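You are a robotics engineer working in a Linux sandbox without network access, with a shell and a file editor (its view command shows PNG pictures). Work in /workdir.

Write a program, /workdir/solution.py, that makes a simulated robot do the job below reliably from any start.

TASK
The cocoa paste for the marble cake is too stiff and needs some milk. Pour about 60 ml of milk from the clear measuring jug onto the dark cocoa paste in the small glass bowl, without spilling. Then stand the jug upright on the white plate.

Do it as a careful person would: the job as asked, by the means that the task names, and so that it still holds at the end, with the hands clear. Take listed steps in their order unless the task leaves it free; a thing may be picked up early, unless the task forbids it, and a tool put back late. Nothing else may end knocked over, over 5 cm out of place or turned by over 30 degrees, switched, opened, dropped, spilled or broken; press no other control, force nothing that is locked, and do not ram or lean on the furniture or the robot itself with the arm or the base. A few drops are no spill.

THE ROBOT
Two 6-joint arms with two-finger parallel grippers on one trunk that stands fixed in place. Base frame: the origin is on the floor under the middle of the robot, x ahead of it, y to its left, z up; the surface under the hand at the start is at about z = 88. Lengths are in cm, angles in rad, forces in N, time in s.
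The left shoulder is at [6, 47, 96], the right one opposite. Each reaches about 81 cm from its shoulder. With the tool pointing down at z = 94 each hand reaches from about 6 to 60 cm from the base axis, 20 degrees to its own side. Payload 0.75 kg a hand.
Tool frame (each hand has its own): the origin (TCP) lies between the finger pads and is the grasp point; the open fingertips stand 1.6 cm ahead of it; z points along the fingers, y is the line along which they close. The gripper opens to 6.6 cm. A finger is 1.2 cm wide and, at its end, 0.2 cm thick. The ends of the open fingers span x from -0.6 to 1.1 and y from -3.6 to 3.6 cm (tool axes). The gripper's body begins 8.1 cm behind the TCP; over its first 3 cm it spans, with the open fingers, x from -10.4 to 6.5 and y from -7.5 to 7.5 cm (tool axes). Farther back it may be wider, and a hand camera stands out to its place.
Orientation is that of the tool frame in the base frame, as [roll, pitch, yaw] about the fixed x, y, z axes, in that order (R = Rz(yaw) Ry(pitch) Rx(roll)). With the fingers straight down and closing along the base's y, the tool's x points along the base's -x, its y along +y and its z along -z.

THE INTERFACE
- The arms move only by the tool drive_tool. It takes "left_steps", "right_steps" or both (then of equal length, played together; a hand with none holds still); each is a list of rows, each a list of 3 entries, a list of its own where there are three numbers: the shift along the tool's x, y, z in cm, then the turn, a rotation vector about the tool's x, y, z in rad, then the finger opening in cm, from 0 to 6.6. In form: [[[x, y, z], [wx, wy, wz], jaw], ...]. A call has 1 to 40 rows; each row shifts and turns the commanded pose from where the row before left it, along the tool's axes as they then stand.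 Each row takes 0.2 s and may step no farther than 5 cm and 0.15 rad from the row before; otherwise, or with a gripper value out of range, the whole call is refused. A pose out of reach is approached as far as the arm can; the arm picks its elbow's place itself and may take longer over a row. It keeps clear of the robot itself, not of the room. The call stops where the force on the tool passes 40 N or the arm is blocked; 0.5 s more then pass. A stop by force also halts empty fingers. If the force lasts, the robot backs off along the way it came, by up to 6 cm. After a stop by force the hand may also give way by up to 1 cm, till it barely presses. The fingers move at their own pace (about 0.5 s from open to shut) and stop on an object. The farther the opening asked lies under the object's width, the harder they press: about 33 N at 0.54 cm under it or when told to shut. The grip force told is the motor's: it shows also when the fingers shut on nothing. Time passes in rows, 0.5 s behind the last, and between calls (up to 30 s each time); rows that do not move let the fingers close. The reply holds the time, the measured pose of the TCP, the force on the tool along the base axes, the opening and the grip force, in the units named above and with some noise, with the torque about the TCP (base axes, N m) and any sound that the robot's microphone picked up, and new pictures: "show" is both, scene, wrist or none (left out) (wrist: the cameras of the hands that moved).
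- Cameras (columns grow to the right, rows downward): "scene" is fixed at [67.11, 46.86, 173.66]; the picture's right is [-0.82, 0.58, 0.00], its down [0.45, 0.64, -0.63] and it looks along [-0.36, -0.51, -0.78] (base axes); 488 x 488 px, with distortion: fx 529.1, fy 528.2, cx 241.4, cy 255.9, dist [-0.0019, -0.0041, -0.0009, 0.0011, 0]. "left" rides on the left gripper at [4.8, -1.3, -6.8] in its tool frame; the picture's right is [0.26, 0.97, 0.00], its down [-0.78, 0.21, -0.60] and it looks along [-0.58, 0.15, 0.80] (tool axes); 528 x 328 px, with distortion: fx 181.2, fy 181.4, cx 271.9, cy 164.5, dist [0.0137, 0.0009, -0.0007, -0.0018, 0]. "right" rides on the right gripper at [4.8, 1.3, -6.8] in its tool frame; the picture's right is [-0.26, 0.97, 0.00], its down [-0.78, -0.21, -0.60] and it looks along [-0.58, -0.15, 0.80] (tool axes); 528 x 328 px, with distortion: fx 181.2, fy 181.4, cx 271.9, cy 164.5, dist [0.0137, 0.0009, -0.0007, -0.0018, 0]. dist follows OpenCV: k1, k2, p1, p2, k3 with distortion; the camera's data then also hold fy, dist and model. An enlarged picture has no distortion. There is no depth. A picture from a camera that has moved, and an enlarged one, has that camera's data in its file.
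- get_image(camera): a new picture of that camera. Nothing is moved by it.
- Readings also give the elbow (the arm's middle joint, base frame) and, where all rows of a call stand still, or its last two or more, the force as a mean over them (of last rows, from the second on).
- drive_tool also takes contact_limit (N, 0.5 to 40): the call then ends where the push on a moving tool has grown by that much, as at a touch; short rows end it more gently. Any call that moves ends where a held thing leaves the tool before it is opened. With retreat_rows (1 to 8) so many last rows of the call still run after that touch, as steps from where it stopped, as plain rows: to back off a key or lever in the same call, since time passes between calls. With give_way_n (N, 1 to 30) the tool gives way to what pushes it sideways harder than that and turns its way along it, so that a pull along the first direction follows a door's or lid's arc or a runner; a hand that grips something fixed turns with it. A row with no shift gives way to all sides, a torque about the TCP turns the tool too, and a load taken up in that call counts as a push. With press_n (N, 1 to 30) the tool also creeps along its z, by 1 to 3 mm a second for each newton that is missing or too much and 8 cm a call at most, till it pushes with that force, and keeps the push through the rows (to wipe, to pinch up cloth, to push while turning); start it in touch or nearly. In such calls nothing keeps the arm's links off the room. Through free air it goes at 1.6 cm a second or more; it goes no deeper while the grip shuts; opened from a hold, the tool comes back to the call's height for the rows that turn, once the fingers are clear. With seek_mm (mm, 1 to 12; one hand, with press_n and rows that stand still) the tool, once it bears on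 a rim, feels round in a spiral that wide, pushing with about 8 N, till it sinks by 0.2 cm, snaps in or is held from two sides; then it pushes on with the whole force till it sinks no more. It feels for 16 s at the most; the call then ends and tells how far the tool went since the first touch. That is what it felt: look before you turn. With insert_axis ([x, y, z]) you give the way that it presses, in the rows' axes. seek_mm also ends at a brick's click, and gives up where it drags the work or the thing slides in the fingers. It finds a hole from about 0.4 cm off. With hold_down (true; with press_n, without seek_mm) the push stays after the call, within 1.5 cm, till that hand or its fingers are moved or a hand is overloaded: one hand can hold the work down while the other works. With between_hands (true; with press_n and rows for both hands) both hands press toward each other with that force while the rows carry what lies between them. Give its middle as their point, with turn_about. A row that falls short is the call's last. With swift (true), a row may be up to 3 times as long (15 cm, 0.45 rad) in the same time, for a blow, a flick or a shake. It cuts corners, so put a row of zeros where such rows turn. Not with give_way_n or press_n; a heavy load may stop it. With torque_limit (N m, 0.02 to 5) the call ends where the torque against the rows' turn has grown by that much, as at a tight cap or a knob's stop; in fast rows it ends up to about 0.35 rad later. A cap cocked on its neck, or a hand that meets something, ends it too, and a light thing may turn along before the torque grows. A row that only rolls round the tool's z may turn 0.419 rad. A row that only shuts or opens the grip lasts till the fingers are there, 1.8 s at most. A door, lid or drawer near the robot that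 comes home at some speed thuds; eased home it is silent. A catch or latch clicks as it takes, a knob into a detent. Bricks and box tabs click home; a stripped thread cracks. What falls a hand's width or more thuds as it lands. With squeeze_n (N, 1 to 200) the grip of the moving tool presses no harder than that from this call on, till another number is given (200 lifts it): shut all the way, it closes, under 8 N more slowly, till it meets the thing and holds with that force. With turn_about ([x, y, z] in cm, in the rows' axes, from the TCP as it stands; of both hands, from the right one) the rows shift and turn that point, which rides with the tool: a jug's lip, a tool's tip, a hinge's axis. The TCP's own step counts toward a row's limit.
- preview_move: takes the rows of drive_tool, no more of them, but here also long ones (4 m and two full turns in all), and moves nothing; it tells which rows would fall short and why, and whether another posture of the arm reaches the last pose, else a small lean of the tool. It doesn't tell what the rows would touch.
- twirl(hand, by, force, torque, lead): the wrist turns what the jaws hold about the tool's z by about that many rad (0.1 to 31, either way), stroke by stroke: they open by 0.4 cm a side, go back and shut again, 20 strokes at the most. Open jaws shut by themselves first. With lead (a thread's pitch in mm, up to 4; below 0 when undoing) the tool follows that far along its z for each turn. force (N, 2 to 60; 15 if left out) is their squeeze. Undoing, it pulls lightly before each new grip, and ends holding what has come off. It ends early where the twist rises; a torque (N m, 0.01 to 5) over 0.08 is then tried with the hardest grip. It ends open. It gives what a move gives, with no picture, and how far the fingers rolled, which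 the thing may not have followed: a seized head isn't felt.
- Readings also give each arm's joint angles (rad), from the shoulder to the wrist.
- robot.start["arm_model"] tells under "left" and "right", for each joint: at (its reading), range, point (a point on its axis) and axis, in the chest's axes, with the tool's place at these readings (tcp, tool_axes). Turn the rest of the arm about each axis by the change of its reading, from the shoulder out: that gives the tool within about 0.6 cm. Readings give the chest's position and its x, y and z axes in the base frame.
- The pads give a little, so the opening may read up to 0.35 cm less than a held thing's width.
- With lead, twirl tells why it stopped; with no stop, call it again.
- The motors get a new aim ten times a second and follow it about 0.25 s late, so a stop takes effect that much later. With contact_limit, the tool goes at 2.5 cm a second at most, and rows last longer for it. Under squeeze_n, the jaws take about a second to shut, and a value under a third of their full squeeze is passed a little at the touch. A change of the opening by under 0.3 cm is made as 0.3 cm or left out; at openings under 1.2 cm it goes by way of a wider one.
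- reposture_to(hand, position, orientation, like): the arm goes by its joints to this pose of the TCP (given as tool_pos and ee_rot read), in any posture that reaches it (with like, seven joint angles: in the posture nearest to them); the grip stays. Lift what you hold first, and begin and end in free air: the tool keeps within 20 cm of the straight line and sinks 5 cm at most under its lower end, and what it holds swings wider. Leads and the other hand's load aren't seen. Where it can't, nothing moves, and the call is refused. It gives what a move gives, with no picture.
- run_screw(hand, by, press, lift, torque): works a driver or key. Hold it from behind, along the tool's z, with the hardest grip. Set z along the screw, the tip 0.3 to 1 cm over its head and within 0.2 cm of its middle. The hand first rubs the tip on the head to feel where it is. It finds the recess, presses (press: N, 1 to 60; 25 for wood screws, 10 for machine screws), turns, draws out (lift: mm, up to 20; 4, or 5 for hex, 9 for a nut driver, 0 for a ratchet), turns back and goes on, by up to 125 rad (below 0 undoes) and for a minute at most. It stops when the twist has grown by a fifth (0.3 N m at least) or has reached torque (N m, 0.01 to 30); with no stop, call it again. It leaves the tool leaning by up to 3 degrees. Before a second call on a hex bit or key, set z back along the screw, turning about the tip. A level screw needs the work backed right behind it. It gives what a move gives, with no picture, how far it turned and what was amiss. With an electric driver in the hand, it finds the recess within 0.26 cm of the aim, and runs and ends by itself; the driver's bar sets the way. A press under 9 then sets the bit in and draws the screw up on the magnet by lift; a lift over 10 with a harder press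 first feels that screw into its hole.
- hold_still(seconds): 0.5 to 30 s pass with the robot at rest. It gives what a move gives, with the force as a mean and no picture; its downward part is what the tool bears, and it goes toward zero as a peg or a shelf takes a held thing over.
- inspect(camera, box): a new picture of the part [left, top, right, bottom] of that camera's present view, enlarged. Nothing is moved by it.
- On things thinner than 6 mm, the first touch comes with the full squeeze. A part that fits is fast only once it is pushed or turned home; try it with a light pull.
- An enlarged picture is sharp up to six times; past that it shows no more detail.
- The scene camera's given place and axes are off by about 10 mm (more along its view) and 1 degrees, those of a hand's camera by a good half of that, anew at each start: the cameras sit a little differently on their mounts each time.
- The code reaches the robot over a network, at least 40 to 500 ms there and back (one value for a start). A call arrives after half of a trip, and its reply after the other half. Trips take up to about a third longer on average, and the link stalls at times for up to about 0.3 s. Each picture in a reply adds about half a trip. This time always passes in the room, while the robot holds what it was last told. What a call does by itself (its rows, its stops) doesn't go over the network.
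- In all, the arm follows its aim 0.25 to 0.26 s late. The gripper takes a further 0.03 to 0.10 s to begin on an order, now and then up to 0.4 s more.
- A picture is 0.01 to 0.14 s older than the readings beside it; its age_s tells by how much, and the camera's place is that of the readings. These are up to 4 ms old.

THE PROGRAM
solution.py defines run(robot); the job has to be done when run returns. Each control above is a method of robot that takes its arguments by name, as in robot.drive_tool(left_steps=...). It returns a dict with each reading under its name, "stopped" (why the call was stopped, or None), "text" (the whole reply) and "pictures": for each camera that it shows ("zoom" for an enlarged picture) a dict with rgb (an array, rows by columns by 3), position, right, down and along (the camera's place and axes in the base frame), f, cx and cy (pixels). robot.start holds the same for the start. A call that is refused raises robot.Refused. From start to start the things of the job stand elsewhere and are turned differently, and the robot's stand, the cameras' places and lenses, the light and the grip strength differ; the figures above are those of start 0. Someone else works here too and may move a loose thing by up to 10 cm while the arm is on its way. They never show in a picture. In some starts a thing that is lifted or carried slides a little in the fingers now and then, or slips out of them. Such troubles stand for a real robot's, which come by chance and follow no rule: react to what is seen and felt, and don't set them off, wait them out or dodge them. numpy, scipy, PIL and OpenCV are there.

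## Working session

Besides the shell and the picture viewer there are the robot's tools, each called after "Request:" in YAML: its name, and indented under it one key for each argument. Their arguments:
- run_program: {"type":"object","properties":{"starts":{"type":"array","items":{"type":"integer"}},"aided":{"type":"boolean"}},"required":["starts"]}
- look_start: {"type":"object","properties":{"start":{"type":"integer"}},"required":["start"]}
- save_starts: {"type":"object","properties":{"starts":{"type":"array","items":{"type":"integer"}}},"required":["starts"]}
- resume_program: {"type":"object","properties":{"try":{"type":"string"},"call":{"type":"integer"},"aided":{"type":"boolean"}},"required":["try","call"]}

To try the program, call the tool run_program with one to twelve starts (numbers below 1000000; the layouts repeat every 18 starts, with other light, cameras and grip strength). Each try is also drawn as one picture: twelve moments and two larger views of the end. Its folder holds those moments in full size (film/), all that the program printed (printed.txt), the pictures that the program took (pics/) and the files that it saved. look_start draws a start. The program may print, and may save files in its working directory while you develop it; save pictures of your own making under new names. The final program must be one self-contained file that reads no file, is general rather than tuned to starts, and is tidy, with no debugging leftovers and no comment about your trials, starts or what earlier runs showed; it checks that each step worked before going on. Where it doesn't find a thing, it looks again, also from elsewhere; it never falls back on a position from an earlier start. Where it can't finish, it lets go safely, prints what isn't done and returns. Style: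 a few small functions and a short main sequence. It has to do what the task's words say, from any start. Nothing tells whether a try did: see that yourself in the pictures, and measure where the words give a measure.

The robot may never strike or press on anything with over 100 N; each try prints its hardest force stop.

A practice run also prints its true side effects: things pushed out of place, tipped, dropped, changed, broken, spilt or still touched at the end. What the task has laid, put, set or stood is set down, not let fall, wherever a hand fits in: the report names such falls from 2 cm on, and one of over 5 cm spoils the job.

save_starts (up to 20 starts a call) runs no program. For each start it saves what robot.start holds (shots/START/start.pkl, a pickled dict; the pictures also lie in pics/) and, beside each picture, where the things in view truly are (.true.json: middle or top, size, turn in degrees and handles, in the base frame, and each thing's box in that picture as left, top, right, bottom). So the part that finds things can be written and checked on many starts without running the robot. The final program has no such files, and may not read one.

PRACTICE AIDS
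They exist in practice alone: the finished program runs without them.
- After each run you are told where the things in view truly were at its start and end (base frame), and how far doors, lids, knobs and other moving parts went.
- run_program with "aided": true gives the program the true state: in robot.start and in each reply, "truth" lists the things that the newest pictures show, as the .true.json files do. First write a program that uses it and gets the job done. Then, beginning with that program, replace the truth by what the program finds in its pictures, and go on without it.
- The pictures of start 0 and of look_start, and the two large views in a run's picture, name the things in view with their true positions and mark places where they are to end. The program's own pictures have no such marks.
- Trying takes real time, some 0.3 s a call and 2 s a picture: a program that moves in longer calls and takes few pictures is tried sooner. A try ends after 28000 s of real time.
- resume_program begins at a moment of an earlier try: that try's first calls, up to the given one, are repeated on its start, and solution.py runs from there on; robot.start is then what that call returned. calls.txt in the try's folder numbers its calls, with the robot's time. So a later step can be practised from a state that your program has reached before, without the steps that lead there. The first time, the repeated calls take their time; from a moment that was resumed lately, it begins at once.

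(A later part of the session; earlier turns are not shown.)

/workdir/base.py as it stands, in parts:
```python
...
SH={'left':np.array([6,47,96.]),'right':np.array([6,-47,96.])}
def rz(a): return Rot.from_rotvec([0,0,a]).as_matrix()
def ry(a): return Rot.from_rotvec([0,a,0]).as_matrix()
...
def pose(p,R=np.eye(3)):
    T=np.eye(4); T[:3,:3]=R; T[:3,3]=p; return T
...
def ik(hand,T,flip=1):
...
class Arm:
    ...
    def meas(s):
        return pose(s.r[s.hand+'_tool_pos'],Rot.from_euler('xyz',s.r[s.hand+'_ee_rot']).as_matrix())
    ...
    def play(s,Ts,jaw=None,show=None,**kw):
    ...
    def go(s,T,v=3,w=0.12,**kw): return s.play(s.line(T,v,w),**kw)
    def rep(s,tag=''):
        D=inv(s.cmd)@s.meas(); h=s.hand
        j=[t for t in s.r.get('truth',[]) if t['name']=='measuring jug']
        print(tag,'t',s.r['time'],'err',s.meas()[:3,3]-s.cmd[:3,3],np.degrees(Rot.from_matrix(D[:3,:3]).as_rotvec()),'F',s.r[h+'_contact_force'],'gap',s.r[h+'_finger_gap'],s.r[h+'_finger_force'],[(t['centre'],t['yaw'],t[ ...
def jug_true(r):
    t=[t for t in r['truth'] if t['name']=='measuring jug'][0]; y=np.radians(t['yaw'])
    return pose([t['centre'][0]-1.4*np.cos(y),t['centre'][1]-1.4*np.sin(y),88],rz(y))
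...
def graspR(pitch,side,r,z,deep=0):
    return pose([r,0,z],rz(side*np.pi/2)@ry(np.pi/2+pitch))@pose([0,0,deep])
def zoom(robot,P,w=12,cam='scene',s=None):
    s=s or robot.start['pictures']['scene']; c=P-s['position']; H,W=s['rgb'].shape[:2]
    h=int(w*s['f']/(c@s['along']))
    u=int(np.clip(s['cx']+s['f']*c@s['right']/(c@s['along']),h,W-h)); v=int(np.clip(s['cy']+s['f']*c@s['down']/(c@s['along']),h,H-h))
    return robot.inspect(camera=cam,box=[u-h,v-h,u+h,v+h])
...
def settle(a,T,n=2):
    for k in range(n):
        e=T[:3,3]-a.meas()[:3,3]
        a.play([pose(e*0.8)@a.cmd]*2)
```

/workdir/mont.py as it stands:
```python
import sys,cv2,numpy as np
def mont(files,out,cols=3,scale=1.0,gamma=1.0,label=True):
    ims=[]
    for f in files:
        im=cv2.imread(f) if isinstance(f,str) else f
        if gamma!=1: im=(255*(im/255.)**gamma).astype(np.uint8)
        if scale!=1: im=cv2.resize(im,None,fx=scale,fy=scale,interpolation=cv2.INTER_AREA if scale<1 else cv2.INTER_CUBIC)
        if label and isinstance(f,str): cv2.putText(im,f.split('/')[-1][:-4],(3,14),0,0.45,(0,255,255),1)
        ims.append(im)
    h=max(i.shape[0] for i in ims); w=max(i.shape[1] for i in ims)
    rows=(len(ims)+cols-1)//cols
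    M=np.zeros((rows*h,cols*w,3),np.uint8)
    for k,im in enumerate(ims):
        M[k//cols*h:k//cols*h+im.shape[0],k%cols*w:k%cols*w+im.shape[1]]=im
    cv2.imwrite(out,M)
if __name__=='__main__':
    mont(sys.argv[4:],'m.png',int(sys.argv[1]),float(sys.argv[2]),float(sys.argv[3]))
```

View /workdir/m.png

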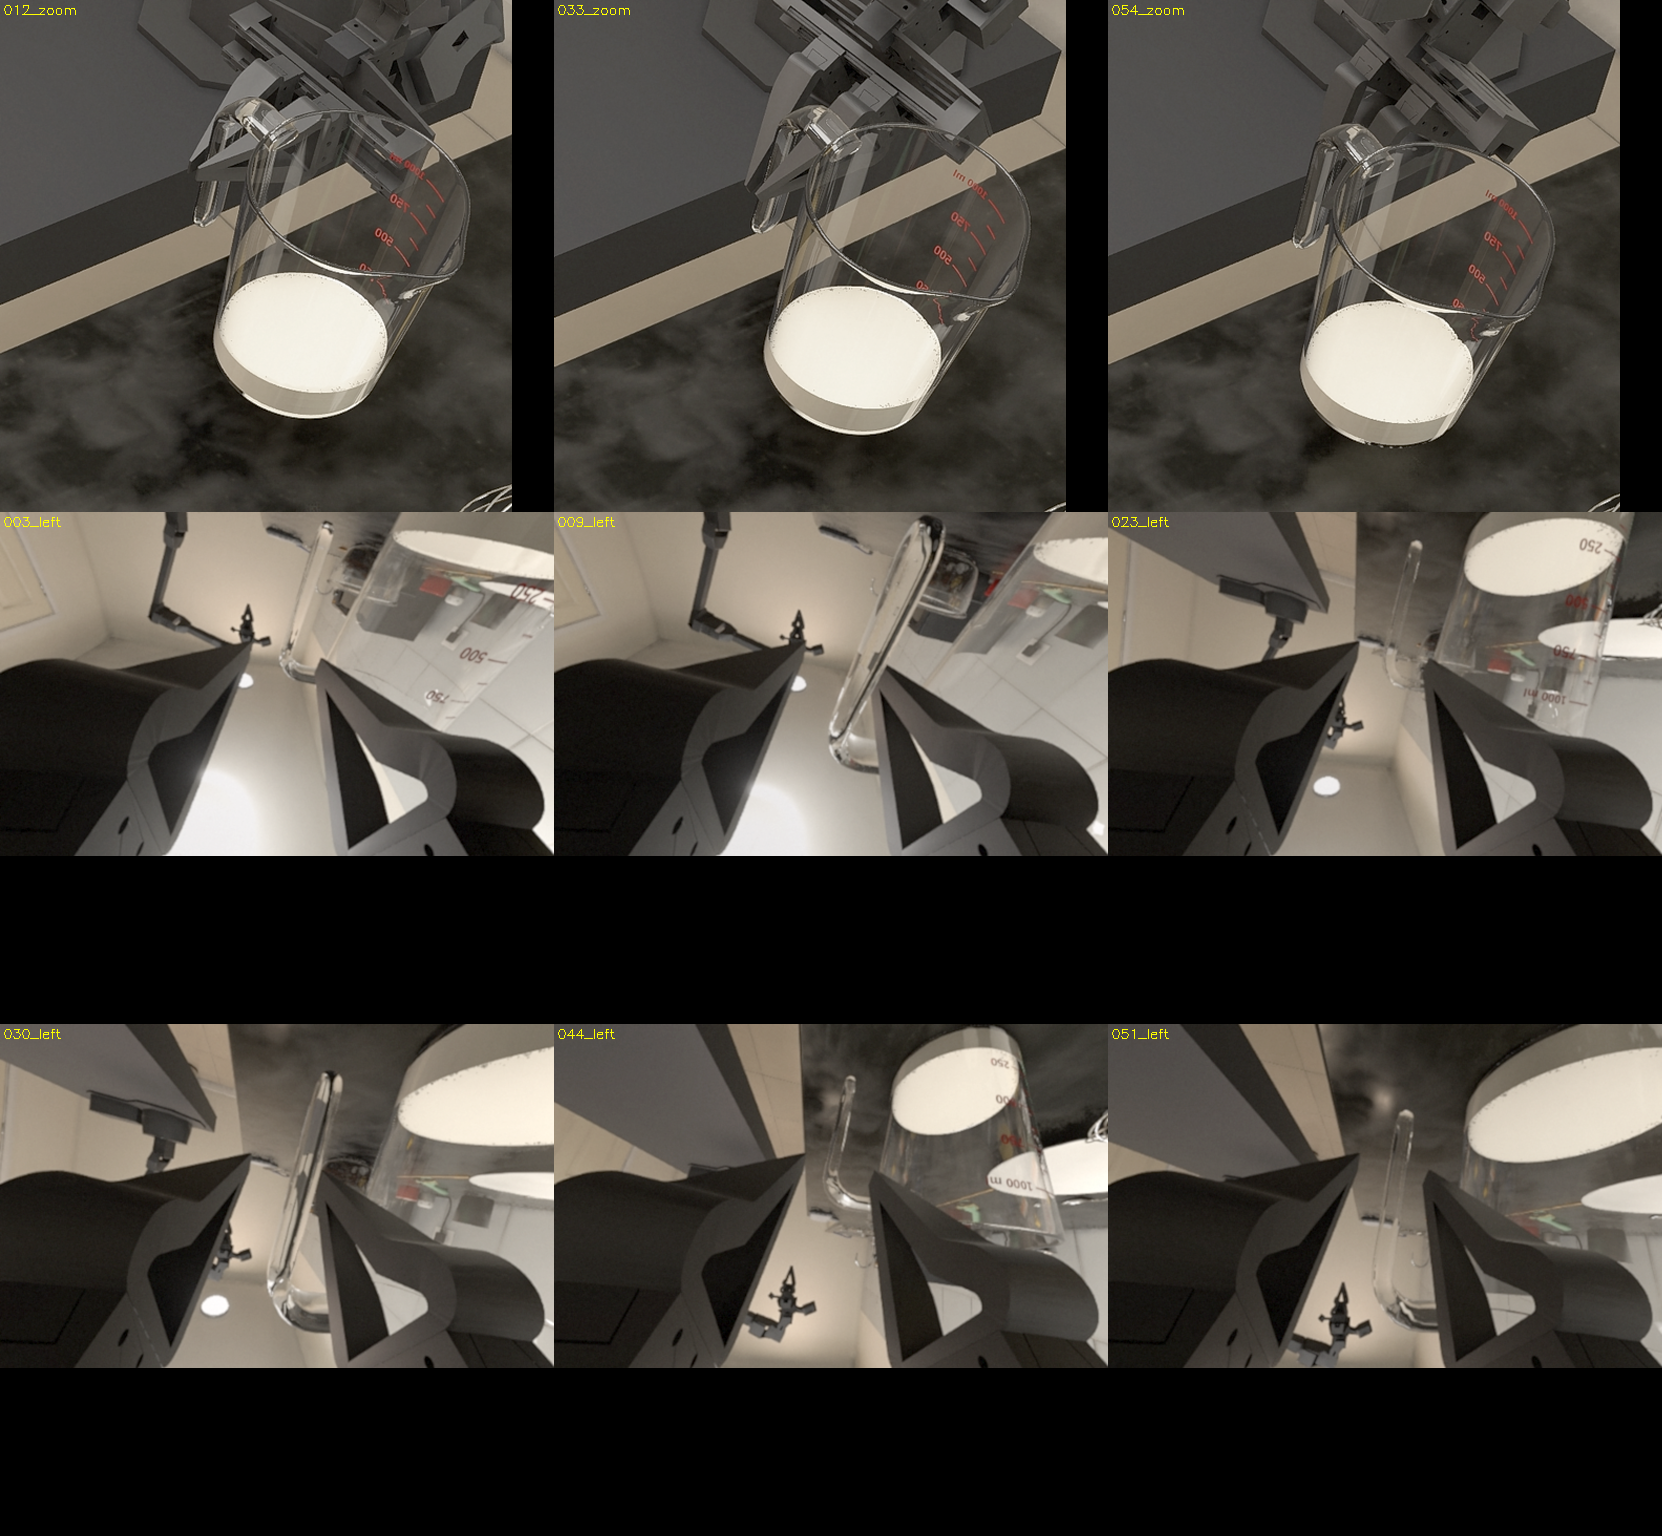

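```bash
cd /workdir
cat >> base.py <<'E'
CAM={'left':np.array([4.8,-1.3,-6.8]),'right':np.array([4.8,1.3,-6.8])}
def lookpose(hand,target,az,el,dist,off=np.radians(15)):
    R=rz(az)@ry(np.pi/2+el+off)
    d=np.array([np.cos(el)*np.cos(az),np.cos(el)*np.sin(az),-np.sin(el)])
    return pose(target-dist*d-R@CAM[hand],R)
LIP=np.array([-7.05,0,14.4])
def tilted(lip,yaw,th):
    R=rz(yaw)@ry(-th); return pose(lip-R@LIP,R)
E
cat > e1.py <<'E'
def run(robot):
    a=Arm(robot,'left'); b=Arm(robot,'right')
    J=jug_true(robot.start); d=np.radians
    B=np.array([t for t in robot.start['truth'] if t['name']=='small glass bowl'][0]['centre'])
    g=graspR(d(20),-1,9.4,9,0.5); G=J@g
    P=G@pose([0,0,-8]); H=pose(P[:3,3]*[1,1,0]+[0,0,113],P[:3,:3])
    a.go(H,jaw=3.6); a.go(P); settle(a,P)
    a.go(pose(G[:3,3]-P[:3,3])@a.cmd,v=1.5); settle(a,G,1); a.play([a.cmd],show='both'); a.rep('at')
    a.play([a.cmd]*4,jaw=0)
    a.go(pose([0,0,18])@G,v=1.5,show='both'); a.rep('lifted')
    yaw=d(42); lip=np.array([B[0],B[1]+1,102])
    def hand(th):
        T=tilted(lip,yaw,d(th))@g; T[2,3]=max(T[2,3],0) if th>70 else (tilted(lip,yaw,d(70))@g)[2,3]
        if th<70: T[:2,3]=(tilted(lip,yaw,d(70))@g)[:2,3]
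        return T
    print([ik('left',hand(t)) for t in (0,40,70,85)])
    a.go(hand(0),v=2,w=0.06,show='scene'); a.rep('over')
    tgt=lip+7*rz(yaw)[:,0]+[0,0,1]
    V=lookpose('right',tgt,yaw+d(80),d(30),26); print(V[:3,3],ik('right',V))
    b.go(pose([0,0,10])@V); b.go(V,show='wrist')
    a.play([hand(t) for t in np.linspace(0,60,30)],show='both'); a.rep('60')
    for th in [64,67,70,72,74,76,78,80,82]:
        a.go(hand(th),w=0.01); r=robot.get_image(camera='right')
        zoom(robot,tgt,13,'right',r['pictures']['right'])
        a.play([a.cmd]*8,show='scene');a.rep(str(th))
        zoom(robot,tgt,13,'right',r['pictures']['right'])
        zoom(robot,tgt,16)
    a.play([hand(t) for t in np.linspace(82,0,40)],show='both'); a.rep('0')
    zoom(robot,tgt,16); robot.get_image(camera='right')
E
cat base.py e1.py > solution.py
```

```text
(no output)
```

Request:
run_program:
  starts: [9]
  aided: true

```text
start 9: the program ran to its end; ended at 109 s after 70 calls; force stops 0; side effects: jug is still touched; picture: runs/008_start9/film.png
truly, at the start (base frame, cm): measuring jug middle [44.3, 11.1, 95.2], turned 92.0 degrees; small glass bowl middle [42.7, -14.7, 92.5], turned -102.0 degrees; side plate middle [64.0, 16.0, 89.0], turned -90.0 degrees; oven glove middle [35.7, -76.9, 89.4], turned -86.0 degrees; pastry brush middle [63.0, -44.5, 88.6], turned -2.0 degrees
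truly, at the end (base frame, cm): measuring jug middle [45.2, -10.7, 109.6], turned 42.0 degrees; small glass bowl middle [42.5, -14.9, 92.5], turned -100.0 degrees; side plate middle [64.0, 16.0, 89.0], turned -90.0 degrees; bamboo skewer middle [65.7, -7.5, 88.2], turned -90.0 degrees; loaf tin middle [65.5, -34.5, 91.5], turned 2.0 degrees; pastry brush middle [63.0, -44.5, 88.6], turned -2.0 degrees; silicone spatula middle [78.9, -15.2, 88.6], turned 154.0 degrees; teaspoon middle [80.0, 10.0, 88.7], turned -90.0 degrees
truly, parts that move: baking cupboard drawer slides from 0 (shut) to 475 (open) mm: 0 at the start, 0 to 0 on the way, 0 at the end
at t 13.3 err [-0.25  0.19  0.03] [ 0.12 -0.02 -0.39] F [-10.1, 10.7, 0.5] gap 3.59 0.0 [([44.8, 10.9, 95.4], 93.0, 2)]
lifted t 20.0 err [ 0.07 -0.32 -2.13] [-0.6   1.56  2.41] F [1.3, -0.1, -14.0] gap 0.48 33.0 [([44.8, 12.1, 109.8], 95.0, 10)]
[array([ 0.89,  0.6 ,  0.  ,  0.81, -0.09,  0.52,  0.1 ]), array([ 0.97,  0.61,  0.  ,  0.85, -0.75,  0.53,  0.05]), array([ 1.01,  0.61,  0.  ,  0.93, -1.29,  0.52,  0.07]), array([ 1.09,  0.66,  0.  ,  0.83, -1.4 ,  0.61, -0.11])]
over t 25.5 err [-0.08  0.03 -0.53] [0.05 0.99 1.08] F [-21.9, 24.9, -15.7] gap 0.48 33.1 [([44.9, -10.4, 111.6], 42.0, 10)]
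[ 56.59 -20.47 114.59] None
60 t 39.1 err [0.12 0.03 0.12] [ 0.06  0.45 -0.61] F [3.7, -3.8, 4.2] gap 0.48 33.3 [([50.2, -5.9, 107.3], 43.0, 63)]
64 t 45.8 err [ 0.12  0.   -0.58] [ 0.55  0.7  -0.61] F [-1.5, 5.1, -1.2] gap 0.48 33.7 [([50.6, -5.5, 106.6], 42.0, 67)]
67 t 52.6 err [ 0.23 -0.04 -0.65] [ 0.53  0.54 -0.14] F [1.7, -5.1, 0.2] gap 0.48 33.3 [([51.1, -5.2, 106.5], 42.0, 71)]
70 t 59.4 err [ 0.2  -0.08 -0.52] [ 0.4   0.49 -0.63] F [0.9, 0.1, 0.6] gap 0.48 33.0 [([51.4, -5.0, 106.7], 43.0, 73)]
72 t 65.8 err [ 0.22  0.04 -0.74] [ 0.75  0.59 -0.38] F [-4.6, 8.5, -2.4] gap 0.48 32.6 [([51.3, -5.0, 106.8], 41.0, 75)]
74 t 72.3 err [ 0.14  0.05 -0.51] [ 0.76  0.4  -0.45] F [-9.1, 17.4, -3.4] gap 0.44 33.2 [([51.0, -5.1, 107.5], 41.0, 77)]
76 t 78.7 err [ 0.11  0.12 -0.46] [ 0.8   0.46 -0.48] F [-9.2, 18.1, -4.7] gap 0.44 33.0 [([50.8, -5.2, 107.9], 41.0, 79)]
78 t 85.1 err [ 0.15  0.09 -0.35] [ 0.74  0.46 -0.46] F [-5.0, 11.3, -2.1] gap 0.44 32.4 [([50.7, -5.4, 108.3], 41.0, 81)]
80 t 91.4 err [-0.    0.03 -0.23] [ 0.41  0.26 -0.37] F [-6.3, 12.0, -2.4] gap 0.44 32.7 [([50.4, -5.6, 108.8], 43.0, 83)]
82 t 97.8 err [ 0.11  0.17 -0.32] [ 0.6   0.29 -0.7 ] F [-8.2, 18.6, -4.6] gap 0.44 32.8 [([50.3, -5.6, 109.0], 42.0, 84)]
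0 t 107.8 err [ 0.29 -0.4  -2.65] [-0.39  2.61  0.64] F [-6.2, 6.9, -9.9] gap 0.44 33.1 [([45.2, -10.7, 109.5], 42.0, 12)]
```

```bash
cd /workdir/runs/008_start9/pics; Z=($(ls *zoom.png)); python3 /workdir/mont.py 4 0.85 0.8 ${Z[2]} ${Z[5]} ${Z[8]} ${Z[11]} ${Z[14]} ${Z[17]} ${Z[23]} ${Z[27]} ${Z[1]} ${Z[7]} ${Z[10]} ${Z[16]}; mv m.png /workdir/
```

```text
(no output)
```

View /workdir/m.png

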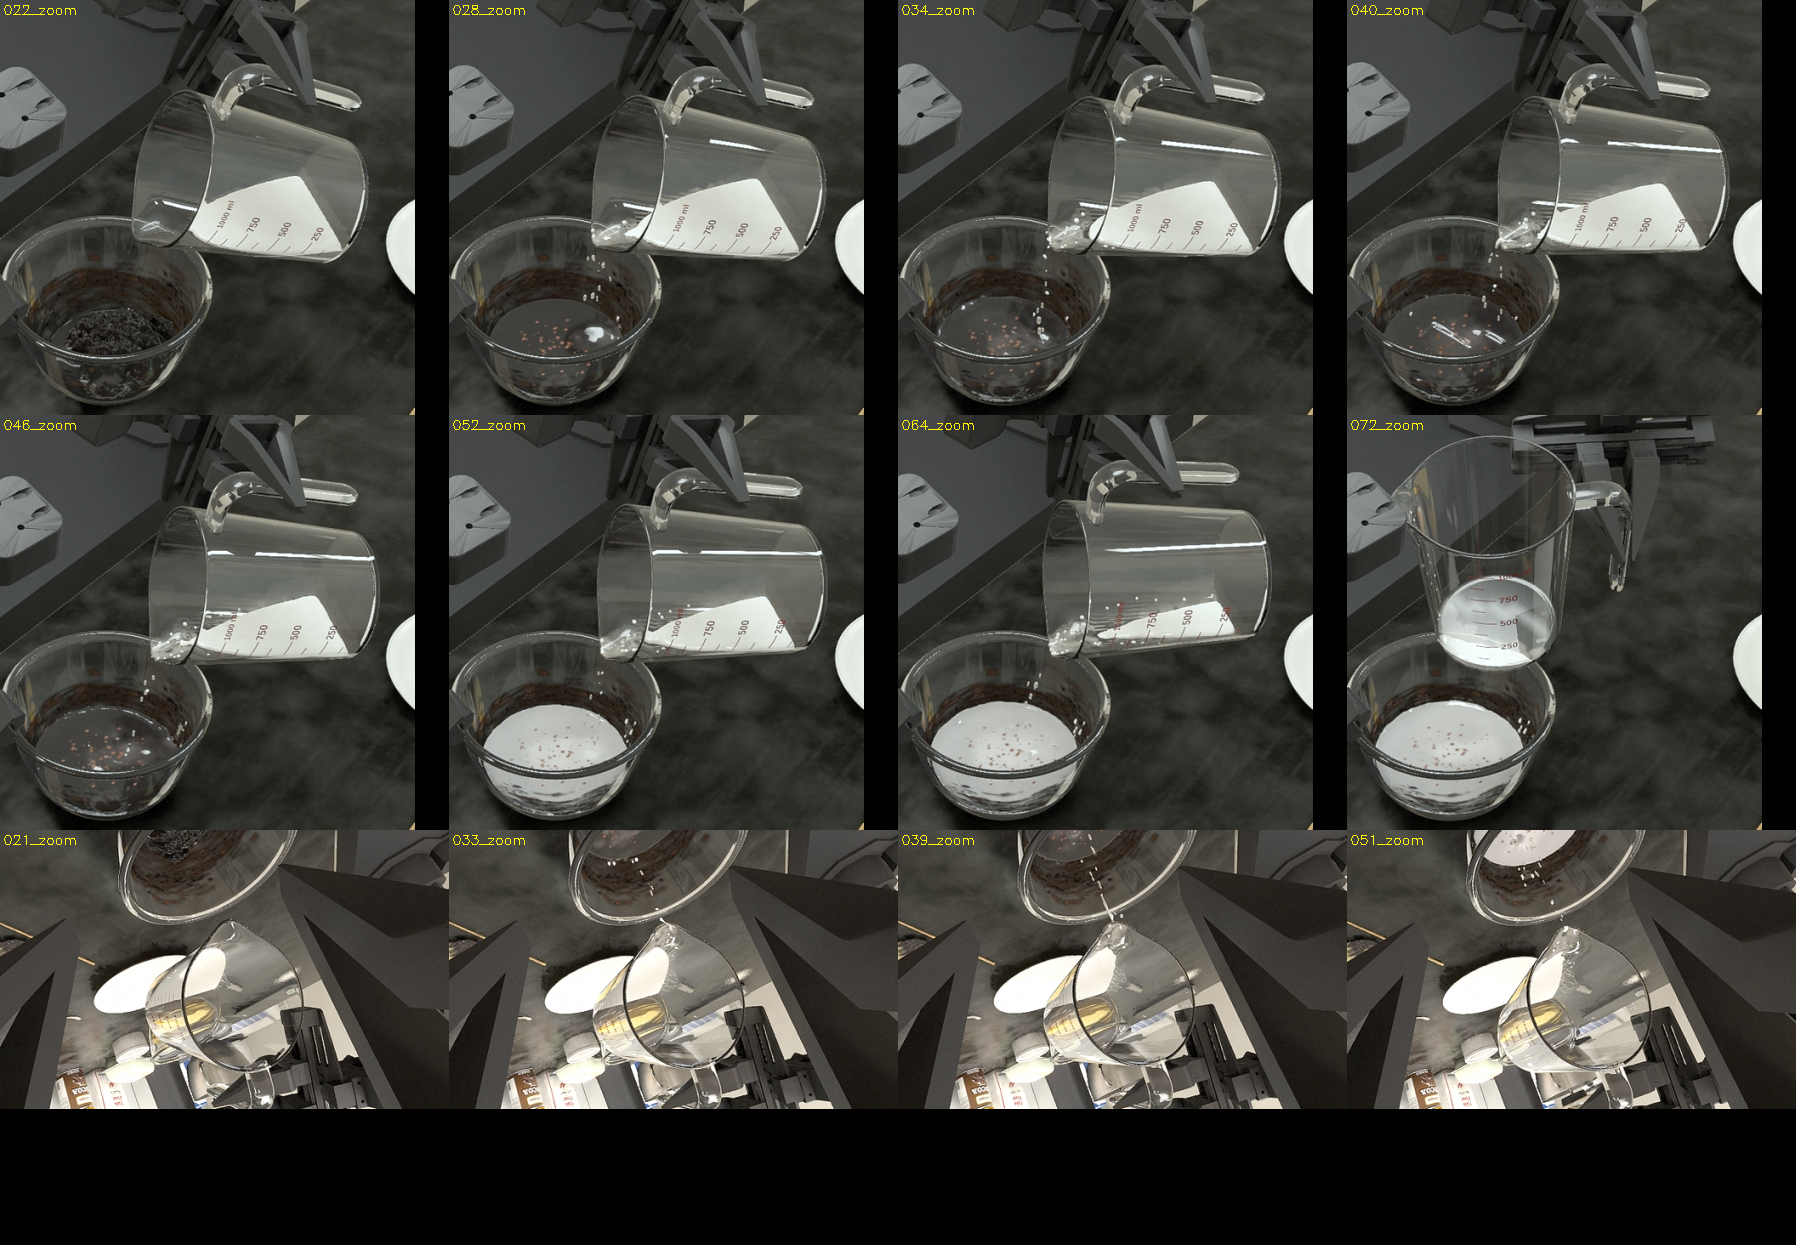

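```bash
cd /workdir
cat > e1.py <<'E'
def run(robot):
    a=Arm(robot,'left'); b=Arm(robot,'right'); log=[]
    def keep(tag,r,arm=a):
        for n,p in r['pictures'].items(): log.append(dict(tag=tag,cam=n,pic=p,tool=arm.meas(),hold=a.meas(),gap=arm.r[arm.hand+'_finger_gap'],truth=r.get('truth')))
    full=lambda h:robot.inspect(camera=h,box=[0,0,528,328])
    J=jug_true(robot.start); d=np.radians
    B=np.array([t for t in robot.start['truth'] if t['name']=='small glass bowl'][0]['centre'])
    g=graspR(d(28),1,9.4,8,0); G=J@g
    P=G@pose([0,0,-8]); H=pose(P[:3,3]*[1,1,0]+[0,0,113],P[:3,:3])
    a.go(H,jaw=3.6); keep('high',full('left')); a.go(P); settle(a,P); keep('pre8',full('left'))
    P=G@pose([0,0,-4]); a.go(pose(P[:3,3]-a.meas()[:3,3])@a.cmd,v=1.5); settle(a,P); keep('pre4',full('left'))
    a.go(pose(G[:3,3]-P[:3,3])@a.cmd,v=1.5); settle(a,G,1); keep('at',full('left')); a.rep('at')
    a.play([a.cmd]*4,jaw=0);keep('shut',full('left'))
    a.go(pose([0,0,18])@G,v=1.5,show='both'); a.rep('lifted');keep('lifted',full('left'))
    v=B-SH['left']; yaw=np.arctan2(v[1],v[0])-d(90); lip=np.array([B[0],B[1],103])
    def hand(th):
        T=tilted(lip,yaw,d(max(th,70)))@g
        return pose(T[:3,3],(tilted(lip,yaw,d(th))@g)[:3,:3])
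    tgt=lip+6*rz(yaw)[:,0]+[0,0,0]
    V=lookpose('right',tgt,yaw-d(100),d(42),27); print(V[:3,3],ik('right',V))
    b.go(pose([0,0,5])@V); b.go(V,show='wrist'); cam=b.r['pictures']['right']; keep('bowl',full('right'),b)
    a.go(hand(0),v=2,w=0.06,show='scene'); a.rep('over')
    def look(tag):
        keep(tag,zoom(robot,tgt+[0,0,3],11,'right',cam),b); keep(tag,zoom(robot,tgt+[0,0,4],14))
    keep('full0',full('right'),b); look('0')
    a.play([hand(t) for t in np.linspace(0,30,15)]);a.play([a.cmd]*8); look('30')
    a.play([hand(t) for t in np.linspace(30,58,15)]); a.play([a.cmd]*8); look('58')
    for th in [63,66,68,70,72,74]:
        a.go(hand(th),w=0.01)
        a.play([a.cmd]*15,show='scene');a.rep(str(th)); look(str(th))
    keep('full1',full('right'),b)
    robot.hold_still(seconds=15); look('74b')
    a.play([hand(t) for t in np.linspace(74,58,10)]); a.play([a.cmd]*8); look('58b')
    a.play([hand(t) for t in np.linspace(58,0,30)],show='both'); a.rep('0')
    a.play([a.cmd]*8); look('0b')
    pickle.dump(log,open('log.pkl','wb'))
E
cat base.py e1.py > solution.py
python3 -c "
import pickle,numpy as np,cv2
from mont import mont
ims=[]
for i in [0,1,2,3,4,5]:
    s=pickle.load(open(f'shots/{i}/start.pkl','rb')); p=s['pictures']['left']; print(p['f'],p['cx'],p['cy'],p['dist'])
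    ims.append(p['rgb'][:,:,::-1].copy())
mont(ims,'m.png',3,1,0.55)
"
```

```text
181.2 271.9 164.5 [ 0.0137  0.0009 -0.0007 -0.0018  0.    ]
181.2 271.9 164.5 [ 0.0137  0.0009 -0.0007 -0.0018  0.    ]
181.2 271.9 164.5 [ 0.0137  0.0009 -0.0007 -0.0018  0.    ]
181.2 271.9 164.5 [ 0.0137  0.0009 -0.0007 -0.0018  0.    ]
181.2 271.9 164.5 [ 0.0137  0.0009 -0.0007 -0.0018  0.    ]
181.2 271.9 164.5 [ 0.0137  0.0009 -0.0007 -0.0018  0.    ]
```

Request:
run_program:
  starts: [5]
  aided: true

```text
start 5: the program crashed; ended at 42 s after 29 calls; force stops 1, the hardest at 40 N; side effects: jug is still touched; picture: runs/009_start5/film.png
truly, at the start (base frame, cm): measuring jug middle [37.3, 11.7, 95.2], turned -173.0 degrees; small glass bowl middle [44.0, -9.8, 92.5], turned -45.0 degrees; side plate middle [69.0, 11.0, 89.0], turned -90.0 degrees
truly, at the end (base frame, cm): measuring jug middle [42.0, -13.8, 108.9], turned -147.0 degrees; small glass bowl middle [44.0, -9.8, 92.5], turned -45.0 degrees; side plate middle [69.0, 11.0, 89.0], turned -90.0 degrees; bamboo skewer middle [70.7, -12.5, 88.2], turned -90.0 degrees; loaf tin middle [70.5, -39.5, 91.5], turned 2.0 degrees
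truly, parts that move: baking cupboard drawer slides from 0 (shut) to 475 (open) mm: 0 at the start, 0 to 0 on the way, 0 at the end
at t 16.8 err [-0.16  0.16  0.45] [ 0.24 -0.4   0.08] F [-5.9, 8.6, 2.4] gap 3.57 0.1 [([37.9, 10.9, 95.3], -169.0, 0)]
lifted t 23.5 err [ 0.16  0.01 -1.65] [ 0.67  1.55 -1.88] F [-0.3, -1.4, -12.3] gap 0.91 33.2 [([37.9, 10.3, 110.0], -175.0, 9)]
[ 45.18 -23.9  117.98] [ 0.29  0.51  0.    0.52  0.67  2.08 -1.35]
over t 35.7 err [ 0.06 -0.03 -0.51] [-0.06  1.21 -0.46] F [-10.0, 31.9, -16.6] gap 0.91 33.0 [([42.5, -12.9, 112.9], -149.0, 9)]
STOP stopped in row 8 (left hand): the force on the tool passed its limit at 40 N (the readings are from after the stop); the commanded pose is now the measured one
Traceback (most recent call last):
  File "solution.py", line 106, in run
    a.play([hand(t) for t in np.linspace(30,58,15)]); a.play([a.cmd]*8); look('58')
    ~~~~~~^^^^^^^^^^^^^^^^^^^^^^^^^^^^^^^^^^^^^^^^^^
  File "solution.py", line 38, in play
    s.r=s.robot.drive_tool(**{s.hand+'_steps':s.rows(part,s.jaw)},**a)
        ~~~~~~~~~~~~~~~~~~^^^^^^^^^^^^^^^^^^^^^^^^^^^^^^^^^^^^^^^^^^^^
Refused: row 1 steps farther than a row can; nothing moved
```

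View /workdir/m.png

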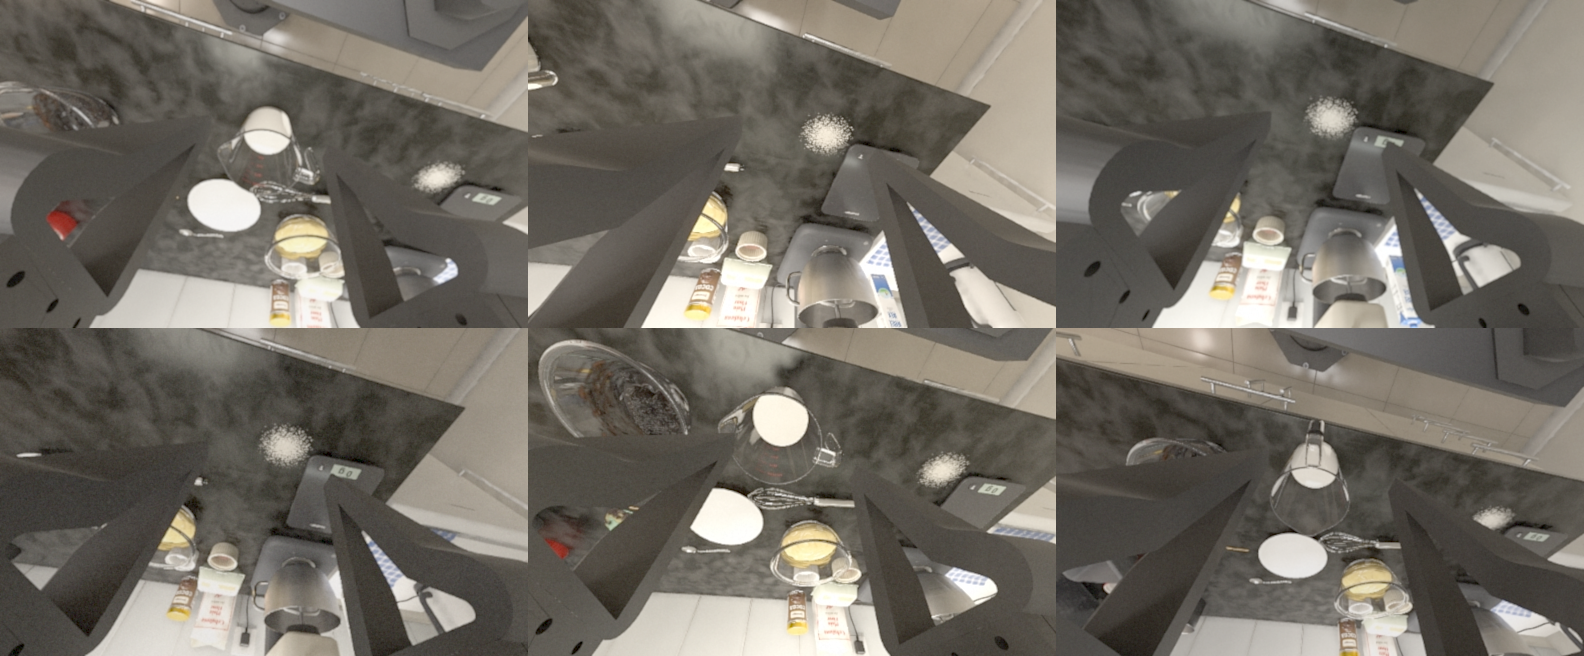

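```bash
cd /workdir/runs/009_start5/pics; ls *.png | tr '\n' ' '; Z=($(ls *zoom.png)); S=($(ls *scene.png)); python3 /workdir/mont.py 4 0.9 0.7 ${Z[0]} ${Z[1]} ${Z[2]} ${Z[3]} ${Z[4]} ${Z[7]} ${Z[8]} ${Z[10]} ${S[-1]} ${Z[9]} ${Z[11]}; mv m.png /workdir/
```

```text
000_left.png 000_right.png 000_scene.png 003_zoom.png 007_zoom.png 012_zoom.png 016_zoom.png 018_zoom.png 019_left.png 019_scene.png 020_zoom.png 023_right.png 024_zoom.png 025_scene.png 026_zoom.png 027_zoom.png 028_zoom.png 032_zoom.png 033_zoom.png 
```

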